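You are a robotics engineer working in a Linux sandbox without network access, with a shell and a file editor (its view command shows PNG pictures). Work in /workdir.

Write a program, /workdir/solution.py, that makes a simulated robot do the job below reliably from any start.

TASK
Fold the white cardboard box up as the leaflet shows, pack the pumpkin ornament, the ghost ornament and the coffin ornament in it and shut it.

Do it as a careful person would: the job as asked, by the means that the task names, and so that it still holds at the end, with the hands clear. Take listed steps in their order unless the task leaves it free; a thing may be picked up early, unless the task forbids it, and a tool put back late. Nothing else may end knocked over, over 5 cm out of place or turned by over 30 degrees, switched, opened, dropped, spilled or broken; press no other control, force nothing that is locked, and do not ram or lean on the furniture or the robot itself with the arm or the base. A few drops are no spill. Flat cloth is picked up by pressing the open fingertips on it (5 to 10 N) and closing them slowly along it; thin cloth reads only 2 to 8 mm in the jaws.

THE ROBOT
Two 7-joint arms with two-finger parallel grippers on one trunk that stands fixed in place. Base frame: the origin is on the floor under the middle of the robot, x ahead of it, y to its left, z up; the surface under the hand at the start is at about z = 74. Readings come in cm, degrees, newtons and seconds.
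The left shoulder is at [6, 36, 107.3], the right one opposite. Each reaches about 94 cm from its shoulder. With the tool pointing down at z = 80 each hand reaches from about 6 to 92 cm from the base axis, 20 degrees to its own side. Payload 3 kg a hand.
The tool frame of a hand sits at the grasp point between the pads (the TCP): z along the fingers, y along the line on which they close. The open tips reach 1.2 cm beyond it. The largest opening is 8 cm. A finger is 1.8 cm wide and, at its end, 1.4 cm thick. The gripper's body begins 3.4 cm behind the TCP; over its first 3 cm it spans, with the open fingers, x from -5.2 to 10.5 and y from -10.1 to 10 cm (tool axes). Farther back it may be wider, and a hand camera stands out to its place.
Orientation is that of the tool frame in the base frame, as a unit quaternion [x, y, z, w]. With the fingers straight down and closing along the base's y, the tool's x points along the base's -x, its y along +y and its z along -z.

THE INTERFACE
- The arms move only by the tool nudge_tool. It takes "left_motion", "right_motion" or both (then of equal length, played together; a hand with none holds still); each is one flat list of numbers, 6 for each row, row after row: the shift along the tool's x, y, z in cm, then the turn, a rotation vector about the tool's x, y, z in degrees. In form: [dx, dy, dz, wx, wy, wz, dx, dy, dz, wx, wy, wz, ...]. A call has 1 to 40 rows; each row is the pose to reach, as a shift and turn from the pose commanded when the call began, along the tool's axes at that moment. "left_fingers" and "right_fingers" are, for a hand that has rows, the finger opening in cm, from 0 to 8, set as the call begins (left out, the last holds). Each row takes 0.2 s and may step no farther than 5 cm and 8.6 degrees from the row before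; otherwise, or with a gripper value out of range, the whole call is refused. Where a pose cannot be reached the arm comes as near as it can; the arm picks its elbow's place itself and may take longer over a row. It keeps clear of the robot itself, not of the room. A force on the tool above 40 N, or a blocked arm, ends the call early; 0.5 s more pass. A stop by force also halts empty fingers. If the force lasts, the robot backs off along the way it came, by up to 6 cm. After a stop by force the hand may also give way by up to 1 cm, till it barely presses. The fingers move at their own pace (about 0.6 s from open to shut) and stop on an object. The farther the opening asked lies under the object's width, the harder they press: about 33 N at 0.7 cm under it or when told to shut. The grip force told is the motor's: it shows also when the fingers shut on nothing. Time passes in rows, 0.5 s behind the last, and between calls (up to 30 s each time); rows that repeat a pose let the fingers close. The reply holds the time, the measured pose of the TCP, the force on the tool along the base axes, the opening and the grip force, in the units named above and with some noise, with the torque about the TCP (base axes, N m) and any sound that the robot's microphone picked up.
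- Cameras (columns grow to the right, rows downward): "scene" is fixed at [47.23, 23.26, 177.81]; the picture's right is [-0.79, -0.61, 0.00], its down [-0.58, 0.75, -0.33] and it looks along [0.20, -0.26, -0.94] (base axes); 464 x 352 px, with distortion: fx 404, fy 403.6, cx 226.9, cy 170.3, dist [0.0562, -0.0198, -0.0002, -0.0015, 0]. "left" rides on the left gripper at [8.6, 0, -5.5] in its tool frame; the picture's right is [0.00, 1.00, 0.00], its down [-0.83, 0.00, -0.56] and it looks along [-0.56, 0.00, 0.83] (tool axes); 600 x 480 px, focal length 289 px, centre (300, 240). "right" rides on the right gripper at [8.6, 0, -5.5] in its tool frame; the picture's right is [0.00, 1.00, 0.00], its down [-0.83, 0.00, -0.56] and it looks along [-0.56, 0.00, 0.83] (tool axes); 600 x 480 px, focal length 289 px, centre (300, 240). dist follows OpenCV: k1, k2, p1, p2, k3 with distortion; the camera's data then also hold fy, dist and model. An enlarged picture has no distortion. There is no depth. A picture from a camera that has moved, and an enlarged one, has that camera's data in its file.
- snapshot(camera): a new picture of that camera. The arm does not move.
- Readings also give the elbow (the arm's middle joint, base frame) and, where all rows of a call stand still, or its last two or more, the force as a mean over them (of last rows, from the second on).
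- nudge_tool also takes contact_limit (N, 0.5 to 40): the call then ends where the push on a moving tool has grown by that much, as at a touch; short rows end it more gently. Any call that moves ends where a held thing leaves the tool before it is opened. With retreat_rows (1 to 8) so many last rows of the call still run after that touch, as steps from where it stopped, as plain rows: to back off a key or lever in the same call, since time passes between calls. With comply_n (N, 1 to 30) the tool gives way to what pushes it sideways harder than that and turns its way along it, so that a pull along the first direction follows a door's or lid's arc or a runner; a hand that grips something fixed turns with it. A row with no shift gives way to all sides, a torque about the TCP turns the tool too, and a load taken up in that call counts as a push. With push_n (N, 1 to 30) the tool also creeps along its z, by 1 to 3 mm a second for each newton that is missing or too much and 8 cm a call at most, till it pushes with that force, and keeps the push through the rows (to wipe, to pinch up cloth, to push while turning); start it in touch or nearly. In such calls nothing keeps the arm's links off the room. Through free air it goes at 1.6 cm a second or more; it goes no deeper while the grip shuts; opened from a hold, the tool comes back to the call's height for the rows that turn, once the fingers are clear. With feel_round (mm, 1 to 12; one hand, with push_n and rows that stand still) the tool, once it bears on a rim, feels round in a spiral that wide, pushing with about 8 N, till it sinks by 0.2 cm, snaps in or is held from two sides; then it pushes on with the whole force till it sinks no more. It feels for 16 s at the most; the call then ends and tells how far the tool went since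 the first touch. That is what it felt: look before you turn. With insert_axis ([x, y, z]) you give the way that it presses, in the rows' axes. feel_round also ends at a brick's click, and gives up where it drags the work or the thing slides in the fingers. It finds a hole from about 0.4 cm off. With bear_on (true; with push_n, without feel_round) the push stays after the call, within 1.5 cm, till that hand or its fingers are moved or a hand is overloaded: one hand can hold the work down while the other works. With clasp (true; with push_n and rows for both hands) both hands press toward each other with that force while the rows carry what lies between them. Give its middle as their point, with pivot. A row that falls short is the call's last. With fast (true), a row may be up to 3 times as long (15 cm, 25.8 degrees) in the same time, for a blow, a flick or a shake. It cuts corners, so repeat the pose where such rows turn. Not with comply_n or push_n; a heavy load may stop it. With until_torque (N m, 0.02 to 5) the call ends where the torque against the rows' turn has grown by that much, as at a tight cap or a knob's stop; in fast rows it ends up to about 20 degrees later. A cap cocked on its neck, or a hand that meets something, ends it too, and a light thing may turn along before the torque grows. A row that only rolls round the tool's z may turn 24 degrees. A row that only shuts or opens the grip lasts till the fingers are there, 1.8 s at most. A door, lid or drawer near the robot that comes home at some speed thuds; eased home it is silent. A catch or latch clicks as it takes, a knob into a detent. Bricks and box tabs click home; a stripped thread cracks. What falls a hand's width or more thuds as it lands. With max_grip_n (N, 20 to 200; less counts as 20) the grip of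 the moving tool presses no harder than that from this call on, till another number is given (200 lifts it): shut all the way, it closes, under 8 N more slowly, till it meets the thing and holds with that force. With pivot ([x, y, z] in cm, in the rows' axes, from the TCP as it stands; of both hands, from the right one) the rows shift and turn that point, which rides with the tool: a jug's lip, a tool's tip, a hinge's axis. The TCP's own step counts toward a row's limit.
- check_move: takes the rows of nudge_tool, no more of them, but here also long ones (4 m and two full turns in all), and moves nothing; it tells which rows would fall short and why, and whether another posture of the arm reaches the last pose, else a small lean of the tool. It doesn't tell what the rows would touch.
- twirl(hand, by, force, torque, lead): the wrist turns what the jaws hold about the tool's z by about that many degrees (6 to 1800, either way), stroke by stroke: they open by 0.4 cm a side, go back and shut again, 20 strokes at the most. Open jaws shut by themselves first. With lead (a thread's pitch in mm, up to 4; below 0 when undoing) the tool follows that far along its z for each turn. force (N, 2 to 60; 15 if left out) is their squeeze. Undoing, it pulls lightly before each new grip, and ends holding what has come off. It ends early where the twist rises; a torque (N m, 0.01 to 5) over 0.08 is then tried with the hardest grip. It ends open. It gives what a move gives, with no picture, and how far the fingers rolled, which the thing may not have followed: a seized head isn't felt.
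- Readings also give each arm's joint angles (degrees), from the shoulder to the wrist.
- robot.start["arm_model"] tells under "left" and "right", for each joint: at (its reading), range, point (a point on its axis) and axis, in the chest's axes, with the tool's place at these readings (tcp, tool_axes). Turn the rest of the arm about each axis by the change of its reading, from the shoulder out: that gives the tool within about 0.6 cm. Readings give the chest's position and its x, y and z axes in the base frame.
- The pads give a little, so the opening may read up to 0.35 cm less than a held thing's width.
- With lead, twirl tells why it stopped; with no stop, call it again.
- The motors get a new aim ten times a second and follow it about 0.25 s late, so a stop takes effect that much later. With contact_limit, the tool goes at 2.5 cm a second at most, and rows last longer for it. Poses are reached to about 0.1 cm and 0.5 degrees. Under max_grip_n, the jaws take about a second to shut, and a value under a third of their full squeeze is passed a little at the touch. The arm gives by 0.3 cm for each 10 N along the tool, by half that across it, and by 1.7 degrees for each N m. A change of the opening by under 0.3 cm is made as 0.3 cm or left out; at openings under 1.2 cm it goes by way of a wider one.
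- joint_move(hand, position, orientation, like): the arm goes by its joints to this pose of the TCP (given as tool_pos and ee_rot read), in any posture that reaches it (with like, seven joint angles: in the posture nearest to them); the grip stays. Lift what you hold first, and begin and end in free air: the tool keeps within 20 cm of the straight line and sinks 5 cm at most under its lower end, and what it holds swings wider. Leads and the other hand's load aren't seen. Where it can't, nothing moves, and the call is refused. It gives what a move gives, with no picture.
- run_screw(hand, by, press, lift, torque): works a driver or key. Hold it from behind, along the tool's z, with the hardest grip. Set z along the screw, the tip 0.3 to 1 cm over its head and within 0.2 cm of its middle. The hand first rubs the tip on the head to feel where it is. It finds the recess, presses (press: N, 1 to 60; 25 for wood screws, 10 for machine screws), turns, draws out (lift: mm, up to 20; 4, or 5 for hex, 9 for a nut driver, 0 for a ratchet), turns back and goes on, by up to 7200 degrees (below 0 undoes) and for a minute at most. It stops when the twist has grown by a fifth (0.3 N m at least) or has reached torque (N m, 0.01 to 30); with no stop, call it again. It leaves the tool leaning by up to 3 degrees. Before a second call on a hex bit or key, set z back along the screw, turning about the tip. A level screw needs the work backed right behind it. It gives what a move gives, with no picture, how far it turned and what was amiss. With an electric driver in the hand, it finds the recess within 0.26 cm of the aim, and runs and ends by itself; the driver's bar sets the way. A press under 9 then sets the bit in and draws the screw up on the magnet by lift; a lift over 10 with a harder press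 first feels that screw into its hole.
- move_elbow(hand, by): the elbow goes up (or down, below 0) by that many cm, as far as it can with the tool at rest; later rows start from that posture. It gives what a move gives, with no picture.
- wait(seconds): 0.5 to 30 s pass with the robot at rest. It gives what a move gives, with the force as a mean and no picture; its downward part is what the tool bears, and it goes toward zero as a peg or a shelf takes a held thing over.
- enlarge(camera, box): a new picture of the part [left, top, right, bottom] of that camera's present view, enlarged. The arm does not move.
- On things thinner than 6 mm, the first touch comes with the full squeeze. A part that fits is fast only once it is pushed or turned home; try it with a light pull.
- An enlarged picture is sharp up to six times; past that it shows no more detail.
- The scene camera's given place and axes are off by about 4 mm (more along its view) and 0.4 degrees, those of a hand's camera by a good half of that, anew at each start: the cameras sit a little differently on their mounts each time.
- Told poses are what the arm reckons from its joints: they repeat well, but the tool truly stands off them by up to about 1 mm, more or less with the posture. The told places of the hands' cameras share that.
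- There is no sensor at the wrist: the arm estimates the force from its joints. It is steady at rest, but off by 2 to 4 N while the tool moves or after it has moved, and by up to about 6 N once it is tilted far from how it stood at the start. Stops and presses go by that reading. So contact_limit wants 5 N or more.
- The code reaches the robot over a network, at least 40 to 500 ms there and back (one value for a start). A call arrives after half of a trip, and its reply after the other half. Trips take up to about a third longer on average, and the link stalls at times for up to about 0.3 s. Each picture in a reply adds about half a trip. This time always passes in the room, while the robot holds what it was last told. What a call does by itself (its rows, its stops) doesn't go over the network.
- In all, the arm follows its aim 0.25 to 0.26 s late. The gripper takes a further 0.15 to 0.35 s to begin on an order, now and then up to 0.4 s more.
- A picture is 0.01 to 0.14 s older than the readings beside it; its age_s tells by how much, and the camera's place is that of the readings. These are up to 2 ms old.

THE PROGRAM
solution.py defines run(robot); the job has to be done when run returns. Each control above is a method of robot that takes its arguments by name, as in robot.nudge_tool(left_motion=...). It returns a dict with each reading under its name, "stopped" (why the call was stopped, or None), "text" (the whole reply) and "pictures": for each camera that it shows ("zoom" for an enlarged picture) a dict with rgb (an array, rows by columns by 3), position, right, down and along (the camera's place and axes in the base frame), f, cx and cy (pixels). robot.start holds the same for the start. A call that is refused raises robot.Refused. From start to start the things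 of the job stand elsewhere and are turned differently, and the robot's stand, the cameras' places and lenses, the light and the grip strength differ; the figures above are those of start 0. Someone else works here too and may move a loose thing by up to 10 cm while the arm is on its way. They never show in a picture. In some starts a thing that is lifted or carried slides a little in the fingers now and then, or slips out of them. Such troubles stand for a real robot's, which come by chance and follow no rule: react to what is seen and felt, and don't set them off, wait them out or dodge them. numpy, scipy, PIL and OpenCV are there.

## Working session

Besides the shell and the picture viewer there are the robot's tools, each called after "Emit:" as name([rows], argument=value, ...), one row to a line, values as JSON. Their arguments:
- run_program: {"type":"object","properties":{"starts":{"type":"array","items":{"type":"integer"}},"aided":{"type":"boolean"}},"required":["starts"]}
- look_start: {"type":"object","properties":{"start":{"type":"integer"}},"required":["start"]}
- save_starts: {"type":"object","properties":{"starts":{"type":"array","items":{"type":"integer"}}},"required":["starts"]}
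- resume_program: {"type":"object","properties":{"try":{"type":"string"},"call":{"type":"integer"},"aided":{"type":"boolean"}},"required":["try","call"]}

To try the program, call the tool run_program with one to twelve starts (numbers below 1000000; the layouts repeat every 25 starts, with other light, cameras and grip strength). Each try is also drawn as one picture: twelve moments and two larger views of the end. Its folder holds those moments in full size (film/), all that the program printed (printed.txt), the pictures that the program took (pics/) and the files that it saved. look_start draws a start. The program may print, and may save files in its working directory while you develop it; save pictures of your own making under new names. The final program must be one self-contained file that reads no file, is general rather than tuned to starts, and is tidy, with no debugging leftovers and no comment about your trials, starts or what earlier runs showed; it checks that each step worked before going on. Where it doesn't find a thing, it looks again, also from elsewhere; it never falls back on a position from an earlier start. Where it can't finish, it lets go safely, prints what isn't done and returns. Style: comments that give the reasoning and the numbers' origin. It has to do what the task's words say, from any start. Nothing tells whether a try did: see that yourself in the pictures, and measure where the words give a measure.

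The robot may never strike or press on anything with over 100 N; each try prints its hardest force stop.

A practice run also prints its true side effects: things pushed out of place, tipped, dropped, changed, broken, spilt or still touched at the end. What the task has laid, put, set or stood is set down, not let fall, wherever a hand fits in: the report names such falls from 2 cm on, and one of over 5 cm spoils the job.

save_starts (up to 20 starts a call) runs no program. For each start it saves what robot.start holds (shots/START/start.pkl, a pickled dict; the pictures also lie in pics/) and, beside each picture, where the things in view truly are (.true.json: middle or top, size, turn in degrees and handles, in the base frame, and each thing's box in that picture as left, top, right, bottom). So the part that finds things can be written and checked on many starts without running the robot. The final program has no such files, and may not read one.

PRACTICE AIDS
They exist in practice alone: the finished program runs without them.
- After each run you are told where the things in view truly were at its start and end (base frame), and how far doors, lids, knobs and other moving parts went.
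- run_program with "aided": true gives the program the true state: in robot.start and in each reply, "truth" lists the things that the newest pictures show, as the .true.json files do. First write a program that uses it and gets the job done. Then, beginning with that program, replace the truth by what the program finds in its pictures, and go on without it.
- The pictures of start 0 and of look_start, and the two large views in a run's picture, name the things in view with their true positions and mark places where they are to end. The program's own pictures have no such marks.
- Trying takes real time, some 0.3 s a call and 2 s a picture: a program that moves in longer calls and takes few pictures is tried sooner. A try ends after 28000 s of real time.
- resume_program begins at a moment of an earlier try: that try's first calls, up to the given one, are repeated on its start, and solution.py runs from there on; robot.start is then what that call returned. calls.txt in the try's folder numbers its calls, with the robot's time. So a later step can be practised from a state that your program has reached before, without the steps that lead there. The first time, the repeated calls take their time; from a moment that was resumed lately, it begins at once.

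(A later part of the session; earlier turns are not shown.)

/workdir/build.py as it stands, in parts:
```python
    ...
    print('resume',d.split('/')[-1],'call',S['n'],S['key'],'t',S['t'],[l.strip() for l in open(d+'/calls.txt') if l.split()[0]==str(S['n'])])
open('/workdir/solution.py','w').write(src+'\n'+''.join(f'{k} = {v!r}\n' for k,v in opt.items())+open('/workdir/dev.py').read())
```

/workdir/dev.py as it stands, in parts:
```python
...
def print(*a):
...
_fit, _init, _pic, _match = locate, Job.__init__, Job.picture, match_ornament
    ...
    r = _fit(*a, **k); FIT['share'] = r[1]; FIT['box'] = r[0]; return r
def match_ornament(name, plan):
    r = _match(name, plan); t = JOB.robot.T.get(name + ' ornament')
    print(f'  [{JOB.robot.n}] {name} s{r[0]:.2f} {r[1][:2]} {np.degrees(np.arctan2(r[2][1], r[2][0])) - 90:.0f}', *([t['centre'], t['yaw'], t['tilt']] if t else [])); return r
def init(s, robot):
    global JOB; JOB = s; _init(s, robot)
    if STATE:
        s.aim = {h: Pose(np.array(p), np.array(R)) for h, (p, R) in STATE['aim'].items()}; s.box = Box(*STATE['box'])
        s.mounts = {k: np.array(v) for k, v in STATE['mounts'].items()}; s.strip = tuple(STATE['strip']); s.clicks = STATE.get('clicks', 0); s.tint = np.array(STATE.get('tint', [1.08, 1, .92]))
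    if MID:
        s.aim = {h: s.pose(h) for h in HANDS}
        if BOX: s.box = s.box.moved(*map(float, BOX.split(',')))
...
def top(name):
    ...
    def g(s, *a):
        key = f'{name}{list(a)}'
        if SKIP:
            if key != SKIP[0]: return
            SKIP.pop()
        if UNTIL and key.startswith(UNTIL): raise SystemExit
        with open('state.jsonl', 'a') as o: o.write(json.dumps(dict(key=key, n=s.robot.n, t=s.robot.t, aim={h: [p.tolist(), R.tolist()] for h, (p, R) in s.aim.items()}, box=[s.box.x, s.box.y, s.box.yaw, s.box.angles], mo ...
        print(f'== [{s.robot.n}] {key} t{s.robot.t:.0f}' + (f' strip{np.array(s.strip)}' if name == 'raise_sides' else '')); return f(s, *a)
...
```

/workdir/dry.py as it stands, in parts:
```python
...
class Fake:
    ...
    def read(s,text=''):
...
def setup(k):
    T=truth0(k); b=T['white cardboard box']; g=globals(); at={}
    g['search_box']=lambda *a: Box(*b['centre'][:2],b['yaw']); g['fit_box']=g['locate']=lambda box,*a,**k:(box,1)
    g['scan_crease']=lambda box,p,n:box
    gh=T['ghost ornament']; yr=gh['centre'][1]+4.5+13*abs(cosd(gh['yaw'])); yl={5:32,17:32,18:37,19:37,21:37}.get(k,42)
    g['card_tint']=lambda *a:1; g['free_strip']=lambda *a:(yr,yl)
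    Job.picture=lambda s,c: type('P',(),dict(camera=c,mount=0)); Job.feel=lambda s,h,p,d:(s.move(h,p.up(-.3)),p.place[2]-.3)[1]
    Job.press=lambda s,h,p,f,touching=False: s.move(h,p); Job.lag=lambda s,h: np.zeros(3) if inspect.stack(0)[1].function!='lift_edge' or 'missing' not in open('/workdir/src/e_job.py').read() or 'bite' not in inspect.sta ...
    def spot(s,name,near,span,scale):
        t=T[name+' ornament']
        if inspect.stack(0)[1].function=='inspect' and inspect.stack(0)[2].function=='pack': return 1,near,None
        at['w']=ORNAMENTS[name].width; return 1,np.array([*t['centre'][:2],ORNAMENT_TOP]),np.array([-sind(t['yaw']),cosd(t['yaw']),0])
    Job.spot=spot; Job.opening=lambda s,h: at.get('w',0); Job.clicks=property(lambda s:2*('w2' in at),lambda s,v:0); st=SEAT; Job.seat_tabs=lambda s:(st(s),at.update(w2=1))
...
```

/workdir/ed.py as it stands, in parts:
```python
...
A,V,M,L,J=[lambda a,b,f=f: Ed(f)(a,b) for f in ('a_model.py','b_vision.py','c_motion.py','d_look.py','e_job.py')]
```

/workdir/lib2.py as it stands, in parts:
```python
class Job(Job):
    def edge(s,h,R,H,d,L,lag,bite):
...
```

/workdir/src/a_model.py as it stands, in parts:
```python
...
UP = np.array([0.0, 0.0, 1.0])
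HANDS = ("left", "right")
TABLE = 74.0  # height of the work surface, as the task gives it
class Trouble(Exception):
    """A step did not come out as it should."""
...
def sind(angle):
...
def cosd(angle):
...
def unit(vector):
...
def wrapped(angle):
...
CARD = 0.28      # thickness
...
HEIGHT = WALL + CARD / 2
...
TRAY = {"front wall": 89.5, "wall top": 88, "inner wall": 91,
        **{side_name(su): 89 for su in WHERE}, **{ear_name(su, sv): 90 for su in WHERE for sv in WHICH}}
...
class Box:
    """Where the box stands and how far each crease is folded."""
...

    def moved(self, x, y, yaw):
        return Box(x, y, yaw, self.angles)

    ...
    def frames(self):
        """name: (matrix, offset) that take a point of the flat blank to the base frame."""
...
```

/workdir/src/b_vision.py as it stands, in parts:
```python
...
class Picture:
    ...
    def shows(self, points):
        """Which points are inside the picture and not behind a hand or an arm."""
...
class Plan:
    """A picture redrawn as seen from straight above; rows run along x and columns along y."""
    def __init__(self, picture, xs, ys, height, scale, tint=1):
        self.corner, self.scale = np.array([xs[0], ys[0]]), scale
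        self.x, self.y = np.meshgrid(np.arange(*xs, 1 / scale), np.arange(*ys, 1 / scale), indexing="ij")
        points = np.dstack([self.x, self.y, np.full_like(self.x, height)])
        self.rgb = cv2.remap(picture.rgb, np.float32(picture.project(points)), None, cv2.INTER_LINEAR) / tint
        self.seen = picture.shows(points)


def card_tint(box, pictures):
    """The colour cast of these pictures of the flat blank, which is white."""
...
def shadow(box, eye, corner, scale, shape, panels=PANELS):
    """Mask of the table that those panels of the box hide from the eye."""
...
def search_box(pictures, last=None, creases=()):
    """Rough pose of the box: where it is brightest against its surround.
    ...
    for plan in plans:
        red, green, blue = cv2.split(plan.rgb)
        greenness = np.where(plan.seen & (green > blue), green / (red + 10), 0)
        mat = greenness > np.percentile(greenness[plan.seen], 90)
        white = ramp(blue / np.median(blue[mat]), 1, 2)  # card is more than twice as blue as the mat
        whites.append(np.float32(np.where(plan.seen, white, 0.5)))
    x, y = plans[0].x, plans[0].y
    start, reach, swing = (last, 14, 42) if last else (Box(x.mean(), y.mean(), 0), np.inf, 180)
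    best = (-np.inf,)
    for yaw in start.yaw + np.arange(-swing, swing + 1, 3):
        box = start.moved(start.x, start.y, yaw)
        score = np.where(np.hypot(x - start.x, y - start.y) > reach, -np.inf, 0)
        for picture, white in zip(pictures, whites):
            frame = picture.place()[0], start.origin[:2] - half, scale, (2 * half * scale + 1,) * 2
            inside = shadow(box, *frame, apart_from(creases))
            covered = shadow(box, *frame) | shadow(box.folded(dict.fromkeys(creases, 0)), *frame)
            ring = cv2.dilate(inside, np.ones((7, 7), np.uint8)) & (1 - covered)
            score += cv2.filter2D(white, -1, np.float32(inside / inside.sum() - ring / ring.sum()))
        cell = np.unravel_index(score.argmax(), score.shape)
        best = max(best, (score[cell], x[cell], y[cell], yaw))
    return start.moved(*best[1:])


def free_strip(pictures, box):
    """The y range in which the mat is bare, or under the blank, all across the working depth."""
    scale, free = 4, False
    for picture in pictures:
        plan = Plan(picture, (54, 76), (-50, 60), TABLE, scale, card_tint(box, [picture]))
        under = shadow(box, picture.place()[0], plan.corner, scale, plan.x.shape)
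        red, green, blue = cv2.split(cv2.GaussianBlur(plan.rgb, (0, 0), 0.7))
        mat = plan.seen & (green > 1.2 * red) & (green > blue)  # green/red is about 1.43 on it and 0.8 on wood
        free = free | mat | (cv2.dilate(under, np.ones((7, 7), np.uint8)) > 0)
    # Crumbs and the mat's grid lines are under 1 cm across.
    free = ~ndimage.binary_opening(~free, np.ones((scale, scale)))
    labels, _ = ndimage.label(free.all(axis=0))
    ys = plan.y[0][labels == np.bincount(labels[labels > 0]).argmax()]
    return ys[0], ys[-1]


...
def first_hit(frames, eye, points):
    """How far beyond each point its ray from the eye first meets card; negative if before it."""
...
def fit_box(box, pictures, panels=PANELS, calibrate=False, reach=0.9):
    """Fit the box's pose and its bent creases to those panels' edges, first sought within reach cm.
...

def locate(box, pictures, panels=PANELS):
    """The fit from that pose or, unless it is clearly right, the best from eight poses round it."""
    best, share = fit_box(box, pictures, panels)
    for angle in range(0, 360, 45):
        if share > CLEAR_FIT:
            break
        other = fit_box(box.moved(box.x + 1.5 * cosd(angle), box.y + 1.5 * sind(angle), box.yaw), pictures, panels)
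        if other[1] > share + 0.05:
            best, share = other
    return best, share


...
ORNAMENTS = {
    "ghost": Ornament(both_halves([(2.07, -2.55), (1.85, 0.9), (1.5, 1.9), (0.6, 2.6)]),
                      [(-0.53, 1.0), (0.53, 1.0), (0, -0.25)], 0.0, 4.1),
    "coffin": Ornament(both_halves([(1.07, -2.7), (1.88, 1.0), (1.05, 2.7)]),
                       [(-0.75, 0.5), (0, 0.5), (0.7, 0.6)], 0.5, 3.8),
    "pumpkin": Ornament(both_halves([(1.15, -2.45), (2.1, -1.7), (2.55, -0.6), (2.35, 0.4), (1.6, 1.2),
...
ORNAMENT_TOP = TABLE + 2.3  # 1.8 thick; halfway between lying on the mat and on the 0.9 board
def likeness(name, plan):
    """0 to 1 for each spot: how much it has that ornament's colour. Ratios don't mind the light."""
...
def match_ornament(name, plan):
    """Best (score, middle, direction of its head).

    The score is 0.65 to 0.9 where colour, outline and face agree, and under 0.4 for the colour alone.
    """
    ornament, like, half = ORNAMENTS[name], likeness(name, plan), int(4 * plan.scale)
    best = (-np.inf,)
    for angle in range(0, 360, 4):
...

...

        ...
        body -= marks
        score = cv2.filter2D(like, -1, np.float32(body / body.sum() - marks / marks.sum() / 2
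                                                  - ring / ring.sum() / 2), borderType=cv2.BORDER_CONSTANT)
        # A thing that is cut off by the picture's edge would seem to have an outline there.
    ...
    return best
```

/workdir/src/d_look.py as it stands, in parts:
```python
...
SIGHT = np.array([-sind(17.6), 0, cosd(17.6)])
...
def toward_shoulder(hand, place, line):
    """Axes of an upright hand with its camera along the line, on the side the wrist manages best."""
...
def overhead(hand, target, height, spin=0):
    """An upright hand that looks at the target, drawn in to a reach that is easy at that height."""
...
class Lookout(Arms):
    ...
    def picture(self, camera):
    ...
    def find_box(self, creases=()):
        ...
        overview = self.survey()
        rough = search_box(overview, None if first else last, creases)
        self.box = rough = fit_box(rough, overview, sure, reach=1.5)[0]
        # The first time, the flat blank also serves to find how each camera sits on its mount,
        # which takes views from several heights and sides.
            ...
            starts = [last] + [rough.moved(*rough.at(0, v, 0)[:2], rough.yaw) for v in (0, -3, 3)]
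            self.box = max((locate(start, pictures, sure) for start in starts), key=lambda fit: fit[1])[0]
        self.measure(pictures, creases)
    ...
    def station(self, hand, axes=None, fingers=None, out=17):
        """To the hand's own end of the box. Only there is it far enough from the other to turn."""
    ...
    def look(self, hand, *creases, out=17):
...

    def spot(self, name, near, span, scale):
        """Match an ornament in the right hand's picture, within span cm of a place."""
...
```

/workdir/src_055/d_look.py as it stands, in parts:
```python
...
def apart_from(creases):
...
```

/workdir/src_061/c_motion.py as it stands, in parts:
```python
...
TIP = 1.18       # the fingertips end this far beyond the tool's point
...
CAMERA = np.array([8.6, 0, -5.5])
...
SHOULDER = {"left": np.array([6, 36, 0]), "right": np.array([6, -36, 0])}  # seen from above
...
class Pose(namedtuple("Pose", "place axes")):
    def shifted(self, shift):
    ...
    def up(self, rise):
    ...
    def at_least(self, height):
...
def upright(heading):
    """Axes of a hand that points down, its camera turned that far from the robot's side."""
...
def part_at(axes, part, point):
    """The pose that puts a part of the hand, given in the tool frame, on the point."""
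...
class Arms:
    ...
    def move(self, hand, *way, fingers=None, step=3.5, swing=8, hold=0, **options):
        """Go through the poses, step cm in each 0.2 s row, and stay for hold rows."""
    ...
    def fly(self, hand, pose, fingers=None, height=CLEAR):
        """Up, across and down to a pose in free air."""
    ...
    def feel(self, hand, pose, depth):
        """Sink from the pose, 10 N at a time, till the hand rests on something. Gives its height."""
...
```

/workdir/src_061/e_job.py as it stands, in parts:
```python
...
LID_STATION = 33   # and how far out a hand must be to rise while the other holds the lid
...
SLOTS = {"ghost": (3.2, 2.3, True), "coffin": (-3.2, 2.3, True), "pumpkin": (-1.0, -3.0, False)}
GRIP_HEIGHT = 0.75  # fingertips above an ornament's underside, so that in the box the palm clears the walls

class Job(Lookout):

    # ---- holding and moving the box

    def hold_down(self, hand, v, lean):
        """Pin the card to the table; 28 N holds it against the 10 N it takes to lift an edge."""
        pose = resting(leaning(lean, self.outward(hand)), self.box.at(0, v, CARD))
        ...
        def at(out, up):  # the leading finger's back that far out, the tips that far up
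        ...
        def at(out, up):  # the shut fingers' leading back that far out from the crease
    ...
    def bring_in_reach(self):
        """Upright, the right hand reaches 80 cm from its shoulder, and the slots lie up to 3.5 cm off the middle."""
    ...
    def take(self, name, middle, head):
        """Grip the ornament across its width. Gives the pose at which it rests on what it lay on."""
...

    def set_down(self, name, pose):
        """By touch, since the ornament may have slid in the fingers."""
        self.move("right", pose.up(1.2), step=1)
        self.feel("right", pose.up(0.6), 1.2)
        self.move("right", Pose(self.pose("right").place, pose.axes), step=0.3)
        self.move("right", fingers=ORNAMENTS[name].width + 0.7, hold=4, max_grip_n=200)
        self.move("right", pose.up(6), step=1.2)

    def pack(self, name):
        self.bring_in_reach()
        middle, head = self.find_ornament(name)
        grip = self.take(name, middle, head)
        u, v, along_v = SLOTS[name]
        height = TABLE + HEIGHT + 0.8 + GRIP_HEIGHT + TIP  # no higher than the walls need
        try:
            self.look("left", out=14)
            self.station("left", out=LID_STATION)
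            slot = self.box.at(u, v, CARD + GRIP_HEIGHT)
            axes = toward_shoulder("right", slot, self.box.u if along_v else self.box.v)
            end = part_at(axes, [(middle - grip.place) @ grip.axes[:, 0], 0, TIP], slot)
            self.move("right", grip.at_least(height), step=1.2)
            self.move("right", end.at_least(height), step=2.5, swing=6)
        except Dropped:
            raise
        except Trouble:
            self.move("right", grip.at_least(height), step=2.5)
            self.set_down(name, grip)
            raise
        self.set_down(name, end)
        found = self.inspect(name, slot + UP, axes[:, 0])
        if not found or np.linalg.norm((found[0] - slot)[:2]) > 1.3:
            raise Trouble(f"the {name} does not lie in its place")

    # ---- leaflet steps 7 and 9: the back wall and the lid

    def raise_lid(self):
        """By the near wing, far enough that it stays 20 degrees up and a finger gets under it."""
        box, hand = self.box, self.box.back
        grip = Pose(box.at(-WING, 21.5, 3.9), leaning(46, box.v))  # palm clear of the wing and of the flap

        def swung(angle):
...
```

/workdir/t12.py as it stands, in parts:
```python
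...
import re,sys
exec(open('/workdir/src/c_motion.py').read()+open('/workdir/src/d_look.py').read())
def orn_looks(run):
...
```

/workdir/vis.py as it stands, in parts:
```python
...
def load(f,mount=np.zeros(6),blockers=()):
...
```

```bash
cd /workdir && cat > p7.py <<'E'
from ed import *
V('''    best = (-np.inf,)
    for yaw in start.yaw + np.arange''','''    matches = []
    for yaw in start.yaw + np.arange''')
V('''        best = max(best, (score[cell], x[cell], y[cell], yaw))
    return start.moved(*best[1:])
''','''        matches.append((score[cell], x[cell], y[cell], yaw))
    # Turned end for end the blank covers much the same ground, so its edges decide.
    best = max(matches)
    rival = max(match for match in matches if abs(wrapped(match[3] - best[3])) > 20)
    return best_fit(fit_box(start.moved(*match[1:]), pictures, apart_from(creases), reach=1.5)
                    for match in (best, rival))
''')
V('''def locate(box, pictures''','''def best_fit(fits):
    return max(fits, key=lambda fit: fit[1])[0]


def locate(box, pictures''')
L('''        rough = search_box(overview, None if first else last, creases)
        self.box = rough = fit_box(rough, overview, sure, reach=1.5)[0]
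''','''        self.box = rough = search_box(overview, None if first else last, creases)
''')
L('''max((locate(start, pictures, sure) for start in starts), key=lambda fit: fit[1])[0]''','''best_fit(locate(start, pictures, sure) for start in starts)''')
V('''        self.seen = picture.shows(points)
''','''        self.seen, self.eye = picture.shows(points), picture.place()[0]
''')
V('''        under = shadow(box, picture.place()[0], plan.corner''','''        under = shadow(box, plan.eye, plan.corner''')
V('''        for picture, white in zip(pictures, whites):
            frame = picture.place()[0], start''','''        for plan, white in zip(plans, whites):
            frame = plan.eye, start''')
V('''def match_ornament(name, plan):
    """Best (score, middle, direction of its head).

    The score is 0.65 to 0.9 where colour, outline and face agree, and under 0.4 for the colour alone.
    """
    ornament, like, half = ORNAMENTS[name], likeness(name, plan), int(4 * plan.scale)
''','''Patch = namedtuple("Patch", "middle across width mask")


def find_patch(name, plan, box, near):
    """The nearest patch of that ornament's colour and size, whichever way up it is; None if there is none."""
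    like = ndimage.binary_fill_holes(likeness(name, plan) > 0.5)
    labels, count = ndimage.label(ndimage.binary_opening(like, np.ones((plan.scale // 2,) * 2)))
    patches = []
    for label in range(1, count + 1):
        mask = labels == label
        centre, sides, angle = cv2.minAreaRect(np.float32(np.c_[plan.x[mask], plan.y[mask]]))
        middle, angle = np.r_[centre, ORNAMENT_TOP], angle + 90 * (sides[0] > sides[1])
        on_card = np.isfinite(first_hit(box.frames(), plan.eye, middle[None]))[0]
        if min(sides) > 1 and 3 < max(sides) < 8 and not (on_card and name == "ghost"):  # it is as white as card
            patches.append(Patch(middle, np.array([cosd(angle), sind(angle), 0]), min(sides), mask))
    return min(patches, key=lambda patch: np.linalg.norm(patch.middle - near), default=None)


def match_ornament(name, plan, patch=None):
    """Best (score, middle, direction of its head); given a patch, by its outline alone.

    The score is 0.65 to 0.9 where colour, outline and face agree, and under 0.4 for the colour alone.
    """
    ornament, half = ORNAMENTS[name], int(4 * plan.scale)
    like, face = (np.float32(patch.mask), 0) if patch else (likeness(name, plan), 0.5)
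''')
V('''np.float32(body / body.sum() - marks / marks.sum() / 2
                                                  - ring / ring.sum() / 2)''','''np.float32(body / body.sum() - face * marks / marks.sum()
                                                  - ring / ring.sum() / 2)''')
s=open('src/d_look.py').read(); a=s.index('    def spot(')
open('src/d_look.py','w').write(s[:a]+'''    def plan_round(self, place, span, scale):
        ranges = [(middle - span, middle + span) for middle in place[:2]]
        return Plan(self.picture("right"), *ranges, ORNAMENT_TOP, scale, self.tint)

    def wide_view(self, place):
        self.fly("right", overhead("right", place - [6, 0, 0], 27))  # the camera sees most ahead of the hand
        return self.plan_round(place, 22, 6)

    def close_view(self, place, line):
        """Nearly straight down, so that no wall hides what lies there."""
        pose = part_at(toward_shoulder("right", place, line), CAMERA + SIGHT * 18, place)
        out = (pose.place - SHOULDER["right"]) * [1, 1, 0]
        self.fly("right", pose.shifted(-unit(out) * max(0, np.linalg.norm(out) - 79)))
        return self.plan_round(place, 8, 10)

    def inspect(self, name, place, line):
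        """The ornament's middle and the way its head points; None unless it lies there face up."""
        score, middle, head = match_ornament(name, self.close_view(place, line))
        return (middle, head) if score > 0.55 else None

    def find_ornament(self, name):
        """Like inspect, but wherever it lies; the right hand is then just above it."""
        beside = np.array([68, self.strip[0] - 7, TABLE])  # what bounds the free strip there is the board
        for place in (beside, beside + [10, 0, 0], self.box.at(0, 0, 0), self.box.at(0, -20 * self.box.lid_side, 0),
                      beside - [0, 14, 0], beside - [12, 0, 0]):
            score, middle, head = match_ornament(name, self.wide_view(place))
            found = score > 0.45 and self.inspect(name, middle, head)
            if found:
                return found
        return None

    def find_fallen(self, name, near):
        """The patch of an ornament that has tumbled away from that place, and the close view that shows it."""
        for shift in ([0, 0, 0], [10, 0, 0], [-10, 0, 0]):
            patch = find_patch(name, self.wide_view(near + shift), self.box, near)
            if patch and np.linalg.norm(patch.middle - near) < 20:  # further off lie other things of its colour
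                plan = self.close_view(patch.middle, np.cross(patch.across, UP))
                patch = find_patch(name, plan, self.box, patch.middle)
                if patch:
                    return patch, plan
        raise Trouble(f"the {name} fell and is nowhere to be seen")


''')
A('''    def moved(self, x, y, yaw):''','''    def holds(self, point):
        """Whether a thing with its middle there is well inside the walls."""
        return max(abs((point - self.origin) @ axis) for axis in (self.u, self.v)) < 6.8

    def moved(self, x, y, yaw):''')
J('''class Job(Lookout):

''','''class Job(Lookout):
    def __init__(self, robot):
        super().__init__(robot)
        self.fallen = {}  # where an ornament has slipped from the fingers

''')
s=open('src/e_job.py').read(); a=s.index('    def set_down('); b=s.index('    # ---- leaflet steps 7 and 9')
open('src/e_job.py','w').write(s[:a]+'''    def set_down(self, name, pose):
        """By touch, since it may have slid in the fingers and a fallen one may lie underneath."""
        self.move("right", pose.up(2.6), step=1)
        self.feel("right", pose.up(2.3 if self.fallen else 0.6), 2.9 if self.fallen else 1.2)
        self.move("right", Pose(self.pose("right").place, pose.axes), step=0.3)
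        self.move("right", fingers=ORNAMENTS[name].width + 0.7, hold=4, max_grip_n=200)
        self.move("right", pose.up(6), step=1.2)

    def lay_flat(self, name):
        """Gives middle and head of an ornament that has fallen on its face or, till tipped over, on its edge."""
        near = self.fallen[name]
        for _ in range(3):
            patch, plan = self.find_fallen(name, near)
            if patch.width > 3.1 or self.box.holds(patch.middle):  # flat they are 3.8 wide or more, on edge 1.8
                return match_ornament(name, plan, patch)[1:]
            # The fingertips pass just over anything that lies flat, and push it back the way it came.
            way = patch.across * np.sign(patch.across @ (near - patch.middle))
            start = part_at(toward_shoulder("right", patch.middle, np.cross(way, UP)), [0, 0, TIP],
                            (patch.middle - way * 4) * [1, 1, 0] + UP * (TABLE + 2.9))
            self.fly("right", start.up(3), fingers=0)
            self.move("right", start, start.shifted(way * 4.5), step=0.5, hold=3)
        raise Trouble(f"the {name} will not lie flat")

    def carry(self, name, middle, head):
        """From where it lies to its slot. Gives the place and the line along which it was laid."""
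        grip = self.take(name, middle, head)
        u, v, along_v = SLOTS[name]
        height = TABLE + HEIGHT + 0.8 + GRIP_HEIGHT + TIP  # no higher than the walls need
        try:
            self.look("left", out=14)
            self.station("left", out=LID_STATION)
            slot = self.box.at(u, v, CARD + GRIP_HEIGHT)
            axes = toward_shoulder("right", slot, self.box.u if along_v else self.box.v)
            end = part_at(axes, [(middle - grip.place) @ grip.axes[:, 0], 0, TIP], slot)
            self.move("right", grip.at_least(height), step=1.2)
            self.move("right", end.at_least(height), step=2.5, swing=6)
        except Dropped:
            raise
        except Trouble:  # it is put back, not dropped, before the next attempt
            self.move("right", grip.at_least(height), step=2.5)
            self.set_down(name, grip)
            raise
        self.set_down(name, end)
        return slot + UP, axes[:, 0]

    def pack(self, name):
        self.bring_in_reach()
        face_up = self.find_ornament(name)
        if not face_up and name not in self.fallen:
            raise Trouble(f"the {name} is nowhere to be seen")
        middle, head = face_up or self.lay_flat(name)
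        if self.box.holds(middle):
            return
        try:
            place, line = self.carry(name, middle, head)
        except Dropped:
            self.fallen[name] = self.pose("right").place * [1, 1, 0] + UP * ORNAMENT_TOP
            raise
        # One that is face down can't be told from the card so well; it was felt down to the floor, though.
        found = self.inspect(name, place, line) if face_up else (place,)
        if not found or not self.box.holds(found[0]):
            raise Trouble(f"the {name} does not lie in the box")

'''+s[b:])
E
python3 p7.py
python3 - <<'E'
import re
s=open('/workdir/dev.py').read()
s=s.replace("def match_ornament(name, plan):\n    r = _match(name, plan);","def match_ornament(name, plan, *a):\n    r = _match(name, plan, *a);")
s=s.replace("s.tint = np.array(STATE.get('tint', [1.08, 1, .92]))","s.tint = np.array(STATE.get('tint', [1.08, 1, .92])); s.fallen = {k: np.array(v) for k, v in STATE.get('fallen', {}).items()}")
s=s.replace("tint=s.tint.tolist())","tint=s.tint.tolist(), fallen={k: v.tolist() for k, v in s.fallen.items()})")
s=s.replace("def init(s, robot):","""_patch = find_patch
def find_patch(name, *a):
    p = _patch(name, *a); t = JOB.robot.T.get(name + ' ornament')
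    print(f'  [{JOB.robot.n}] patch', p and f'{p.middle[:2]} {p.across[:2]} w{p.width:.1f}', *([t['centre'], t['yaw'], t['tilt']] if t else [])); return p
def init(s, robot):""")
open('/workdir/dev.py','w').write(s)
E
cat > t28.py <<'E'
# state for resuming a final-build run: replay its calibration, then test the patch finder
from t12 import *
d='runs/062_start200'
fs=[f for f in sorted(glob.glob(d+'/pics/*.png'),key=lambda f:int(f.split('/')[-1].split('_')[0])) if not f.split('/')[-1].startswith('000')]
P=[load(f) for f in fs[1:7]]; b=Box(75,21.7,157)
for reach in (1.5,.9): b,s=fit_box(b,P,calibrate=True,reach=reach)
mounts={p.camera:p.mount for p in P}; tint=card_tint(b,P[3:]); print(s,mounts,tint)
box=Box(59.4,17.2,180,{**TRAY,'flap':62,'far wing':94,'near wing':94})
st=dict(key="pack['coffin']",n=447,t=927.6,aim={h:[(SHOULDER[h]*[1,1.15,1]+[32,0,100]).tolist(),upright(0).tolist()] for h in HANDS},box=[box.x,box.y,box.yaw,box.angles],mounts={k:v.tolist() for k,v in mounts.items()},strip=[-15.8,42.5],clicks=2,tint=tint.tolist(),fallen={'coffin':[72,-11,76.3]})
open(d+'/state.jsonl','w').write(json.dumps(st)+'\n')
for n in (522,525,529,532,535,538):
    p=load(f'{d}/pics/{n}_right.png',mounts['right']); pl=Plan(p,(50,94),(-33,11),ORNAMENT_TOP,6,tint)
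    print(n,*[(k,q and (q.middle[:2].round(1).tolist(),round(q.width,1))) for k in ORNAMENTS for q in [find_patch(k,pl,box,np.array([72,-11,76.3]))]])
E
python3 t28.py; python3 build.py final; python3 lint.py; python3 build.py 062_start200 pack VERBOSE=0 UNTIL=shut
```

```text
0.9804347826086957 {'left': array([ 0.04, -0.09,  0.08,  0.15,  0.42, -0.02]), 'right': array([ 0.11, -0.18, -0.03,  0.21, -0.  ,  0.13])} [1.14 0.99 0.87]
522 ('ghost', ([82.2, -11.0], 1.8)) ('coffin', ([81.2, -11.5], 2.0)) ('pumpkin', ([60.7, -20.3], 4.7))
525 ('ghost', ([82.4, -10.9], 1.9)) ('coffin', ([81.6, -11.4], 2.3)) ('pumpkin', ([60.9, -20.3], 4.5))
529 ('ghost', None) ('coffin', None) ('pumpkin', None)
532 ('ghost', ([82.5, -11.5], 2.0)) ('coffin', ([81.2, -11.3], 2.8)) ('pumpkin', ([60.6, -20.6], 4.6))
535 ('ghost', ([82.5, -10.6], 2.0)) ('coffin', ([81.4, -11.7], 3.1)) ('pumpkin', ([60.7, -20.2], 4.6))
538 ('ghost', None) ('coffin', None) ('pumpkin', ([60.7, -20.4], 4.6))
long 1131 121
1658
resume 062_start200 call 447 pack['coffin'] t 927.6 ['447 927.6 s joint_move']
```

```bash
cd /workdir && python3 lint.py; wc -l src/*.py
```

```text
unused local init JOB
unused local measure mounts
unused def __getattr__
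long 1131 121
long 1664 924
long 1677 154
long 1681 134
long 1686 246
long 1688 150
long 1691 219
long 1709 132
long 1719 175
long 1723 154
long 1728 266
long 1741 240
long 1744 149
long 1747 146
long 1748 138
long 1760 407
long 1761 140
long 1771 175
long 1776 191
long 1787 214
long 1801 172
1803
  201 src/a_model.py
  420 src/b_vision.py
  214 src/c_motion.py
  160 src/d_look.py
  662 src/e_job.py
 1657 total
```

```bash
cd /workdir && cat src/a_model.py
```

```text
"""Fold the mailer box from its flat blank, pack the three ornaments and shut it.

Units are cm, degrees, newtons and seconds. Places on the box are given as (u, v, z):
u runs across it, away from the robot, v along it toward the lid, z up from the table.
"""
from collections import namedtuple
from itertools import cycle

import cv2
import numpy as np
from scipy import ndimage
from scipy.optimize import least_squares
from scipy.spatial.transform import Rotation

UP = np.array([0.0, 0.0, 1.0])
HANDS = ("left", "right")
TABLE = 74.0  # height of the work surface, as the task gives it


class Trouble(Exception):
    """A step did not come out as it should."""


class Dropped(Trouble):
    """The robot reports that what it held has left the fingers."""


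# ---------------------------------------------------------------- small maths

def sind(angle):
    return np.sin(np.radians(angle))


def cosd(angle):
    return np.cos(np.radians(angle))


def unit(vector):
    return np.asarray(vector, float) / np.linalg.norm(vector)


def turn(axis, angle):
    """Rotation matrix about an axis."""
    return Rotation.from_rotvec(unit(axis) * angle, degrees=True).as_matrix()


def wrapped(angle):
    return (angle + 180) % 360 - 180


def ramp(value, low, high):
    """0 at low, 1 at high, and no more beyond them."""
    return np.clip((value - low) / (high - low), 0, 1)


def both_halves(half):
    return half + [(-x, y) for x, y in half[::-1]]


def steps(start, end, size):
    """Evenly spaced values after start up to end, at most size apart."""
    return np.linspace(start, end, max(1, int(np.ceil(abs(end - start) / size))) + 1)[1:]


# -------------------------------------------------------------------- the box

# The die-cut blank, measured in rectified close-up pictures. Each number is a crease.
CARD = 0.28      # thickness
SIDE = 7.65      # u of the side walls' creases
END = 8.15       # v of the front and back walls' creases
EAR = 7.88       # v of the ears' creases
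WALL = 4.91      # from a wall's crease to its top
HEIGHT = WALL + CARD / 2
WING = 7.29      # u of the wings' creases
LID = 15.22      # from the lid's crease to the flap's
INNER_END = 18.45  # -v of the inner wall's free edge, between its tabs
FLAP_END = 32.38   # v of the flap's free edge
WING_WIDTH = 4.02
WHERE = {1: "far", -1: "near"}
WHICH = {1: "back", -1: "front"}


def side_name(su):
    return f"{WHERE[su]} side"


def ear_name(su, sv):
    return f"{WHERE[su]} {WHICH[sv]} ear"


def wing_name(su):
    return f"{WHERE[su]} wing"


def blank_panels():
    """name: (parent, point on its crease, crease axis, convex outline); parents come first."""
    top, flap = END + WALL, END + WALL + LID
    panels = {
        "base": (None, None, None, both_halves([(SIDE, -END), (SIDE, END)])),
        "front wall": ("base", (0, -END), (-1, 0), both_halves([(7.8, -top), (7.8, -END)])),
        "wall top": ("front wall", (0, -top), (-1, 0), both_halves([(7.4, -13.7), (7.4, -top)])),
        "inner wall": ("wall top", (0, -13.7), (-1, 0), both_halves([(7.09, -INNER_END), (7.4, -13.7)])),
        "back wall": ("base", (0, END), (1, 0), both_halves([(SIDE, END), (SIDE, top)])),
        "lid": ("back wall", (0, top), (1, 0), both_halves([(WING, top), (WING, flap)])),
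        "flap": ("lid", (0, flap), (1, 0), both_halves([(6.71, flap), (5.55, FLAP_END)])),
    }
    for su in (1, -1):
        def mirrored(outline):
            return [(su * u, v) for u, v in outline][::su]

        panels[side_name(su)] = ("base", (su * SIDE, 0), (0, -su), mirrored(
            [(SIDE, -EAR), (12.55, -EAR), (12.55, EAR), (SIDE, EAR)]))
        panels[ear_name(su, -1)] = (side_name(su), (0, -EAR), (-1, 0), mirrored(
            [(8, -EAR), (8, -13.8), (11.37, -13.8), (12.36, -11.82), (12.36, -EAR)]))
        panels[ear_name(su, 1)] = (side_name(su), (0, EAR), (1, 0), mirrored(
            [(8, EAR), (12.36, EAR), (12.36, 11.45), (11.37, 13.43), (8, 13.43)]))
        panels[wing_name(su)] = ("lid", (su * WING, 0), (0, -su), mirrored(
            [(WING, 13.7), (8.04, 13.85), (8.85, 14.38), (9.72, 15.3), (10.53, 16.6),
             (11.31, 18.17), (11.31, 26.03), (WING, 27.62)]))
        panels[f"{WHERE[su]} tab"] = ("inner wall", (0, -INNER_END), (-1, 0), mirrored(
            [(2.5, -18.74), (5.9, -18.74), (5.9, -INNER_END), (2.5, -INNER_END)]))
    return {name: (*hinge, np.array(outline)) for name, (*hinge, outline) in panels.items()}


PANELS = blank_panels()
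# Once the inner wall's tabs are in their slots, they hold all these creases at fixed angles.
TRAY = {"front wall": 89.5, "wall top": 88, "inner wall": 91,
        **{side_name(su): 89 for su in WHERE}, **{ear_name(su, sv): 90 for su in WHERE for sv in WHICH}}
# Where the three creases at each end of the box come to rest after each stroke.
FRONT_SHAPES = {stroke: dict(zip(("front wall", "wall top", "inner wall"), angles)) for stroke, angles in
                (("lifted", (0, 7, 0)), ("raised", (51, 32, 3)), ("rolled", (52, 48, 58)))}
BACK_SHAPES = {stroke: dict(zip(("back wall", "lid", "flap"), angles)) for stroke, angles in
               (("raised", (21, 0, 62)), ("swung", (48, 41, 62)), ("shut", (88, 92, 87)))}


def hanging_on(creases):
    """The panels that move with any of these creases."""
    family = list(creases)
    for name, (parent, *_) in PANELS.items():
        if parent in family and name not in family:
            family.append(name)
    return family


def apart_from(creases):
    return [name for name in PANELS if name not in hanging_on(creases)]


def within(outline, points):
    """Which points lie inside a convex, anticlockwise outline."""
    along = np.roll(outline, -1, axis=0) - outline
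    offset = points[:, None, :2] - outline
    return (along[:, 0] * offset[..., 1] - along[:, 1] * offset[..., 0] >= 0).all(axis=1)


class Box:
    """Where the box stands and how far each crease is folded."""

    def __init__(self, x, y, yaw, angles=None):
        self.x, self.y, self.yaw = x, y, wrapped(yaw)
        self.angles = dict(angles or {})
        self.locked = self.angles.get("front wall", 0) > 82  # unlocked, it springs much further back
        if self.locked:
            self.angles.update(TRAY)
        self.origin = np.array([x, y, TABLE])
        self.v = np.array([-sind(yaw), cosd(yaw), 0.0])
        self.lid_side = 1 if self.v[1] > 0 else -1  # +1 with the lid to the robot's left
        self.u = np.cross(self.v, UP) * self.lid_side
        # Each hand works at the end that lies on its own side, so the arms never cross.
        self.back, self.front = HANDS[::self.lid_side]

    def at(self, u, v, z):
        return self.origin + self.u * u + self.v * v + UP * z

    def holds(self, point):
        """Whether a thing with its middle there is well inside the walls."""
        return max(abs((point - self.origin) @ axis) for axis in (self.u, self.v)) < 6.8

    def moved(self, x, y, yaw):
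        return Box(x, y, yaw, self.angles)

    def folded(self, angles):
        return Box(self.x, self.y, self.yaw, {**self.angles, **angles})

    def frames(self):
        """name: (matrix, offset) that take a point of the flat blank to the base frame."""
        frames = {"base": (np.column_stack([self.u, self.v, UP]), self.origin)}
        for name, (parent, point, axis, _) in PANELS.items():
            if parent:
                fold = turn([*axis, 0], self.angles.get(name, 0))
                point = np.array([*point, CARD / 2])
                matrix, offset = frames[parent]
                frames[name] = (matrix @ fold, matrix @ (point - fold @ point) + offset)
        return frames

    def corners(self):
        """name: the panel's corners in the base frame."""
        return {name: np.insert(PANELS[name][3], 2, CARD / 2, axis=1) @ matrix.T + offset
                for name, (matrix, offset) in self.frames().items()}
```

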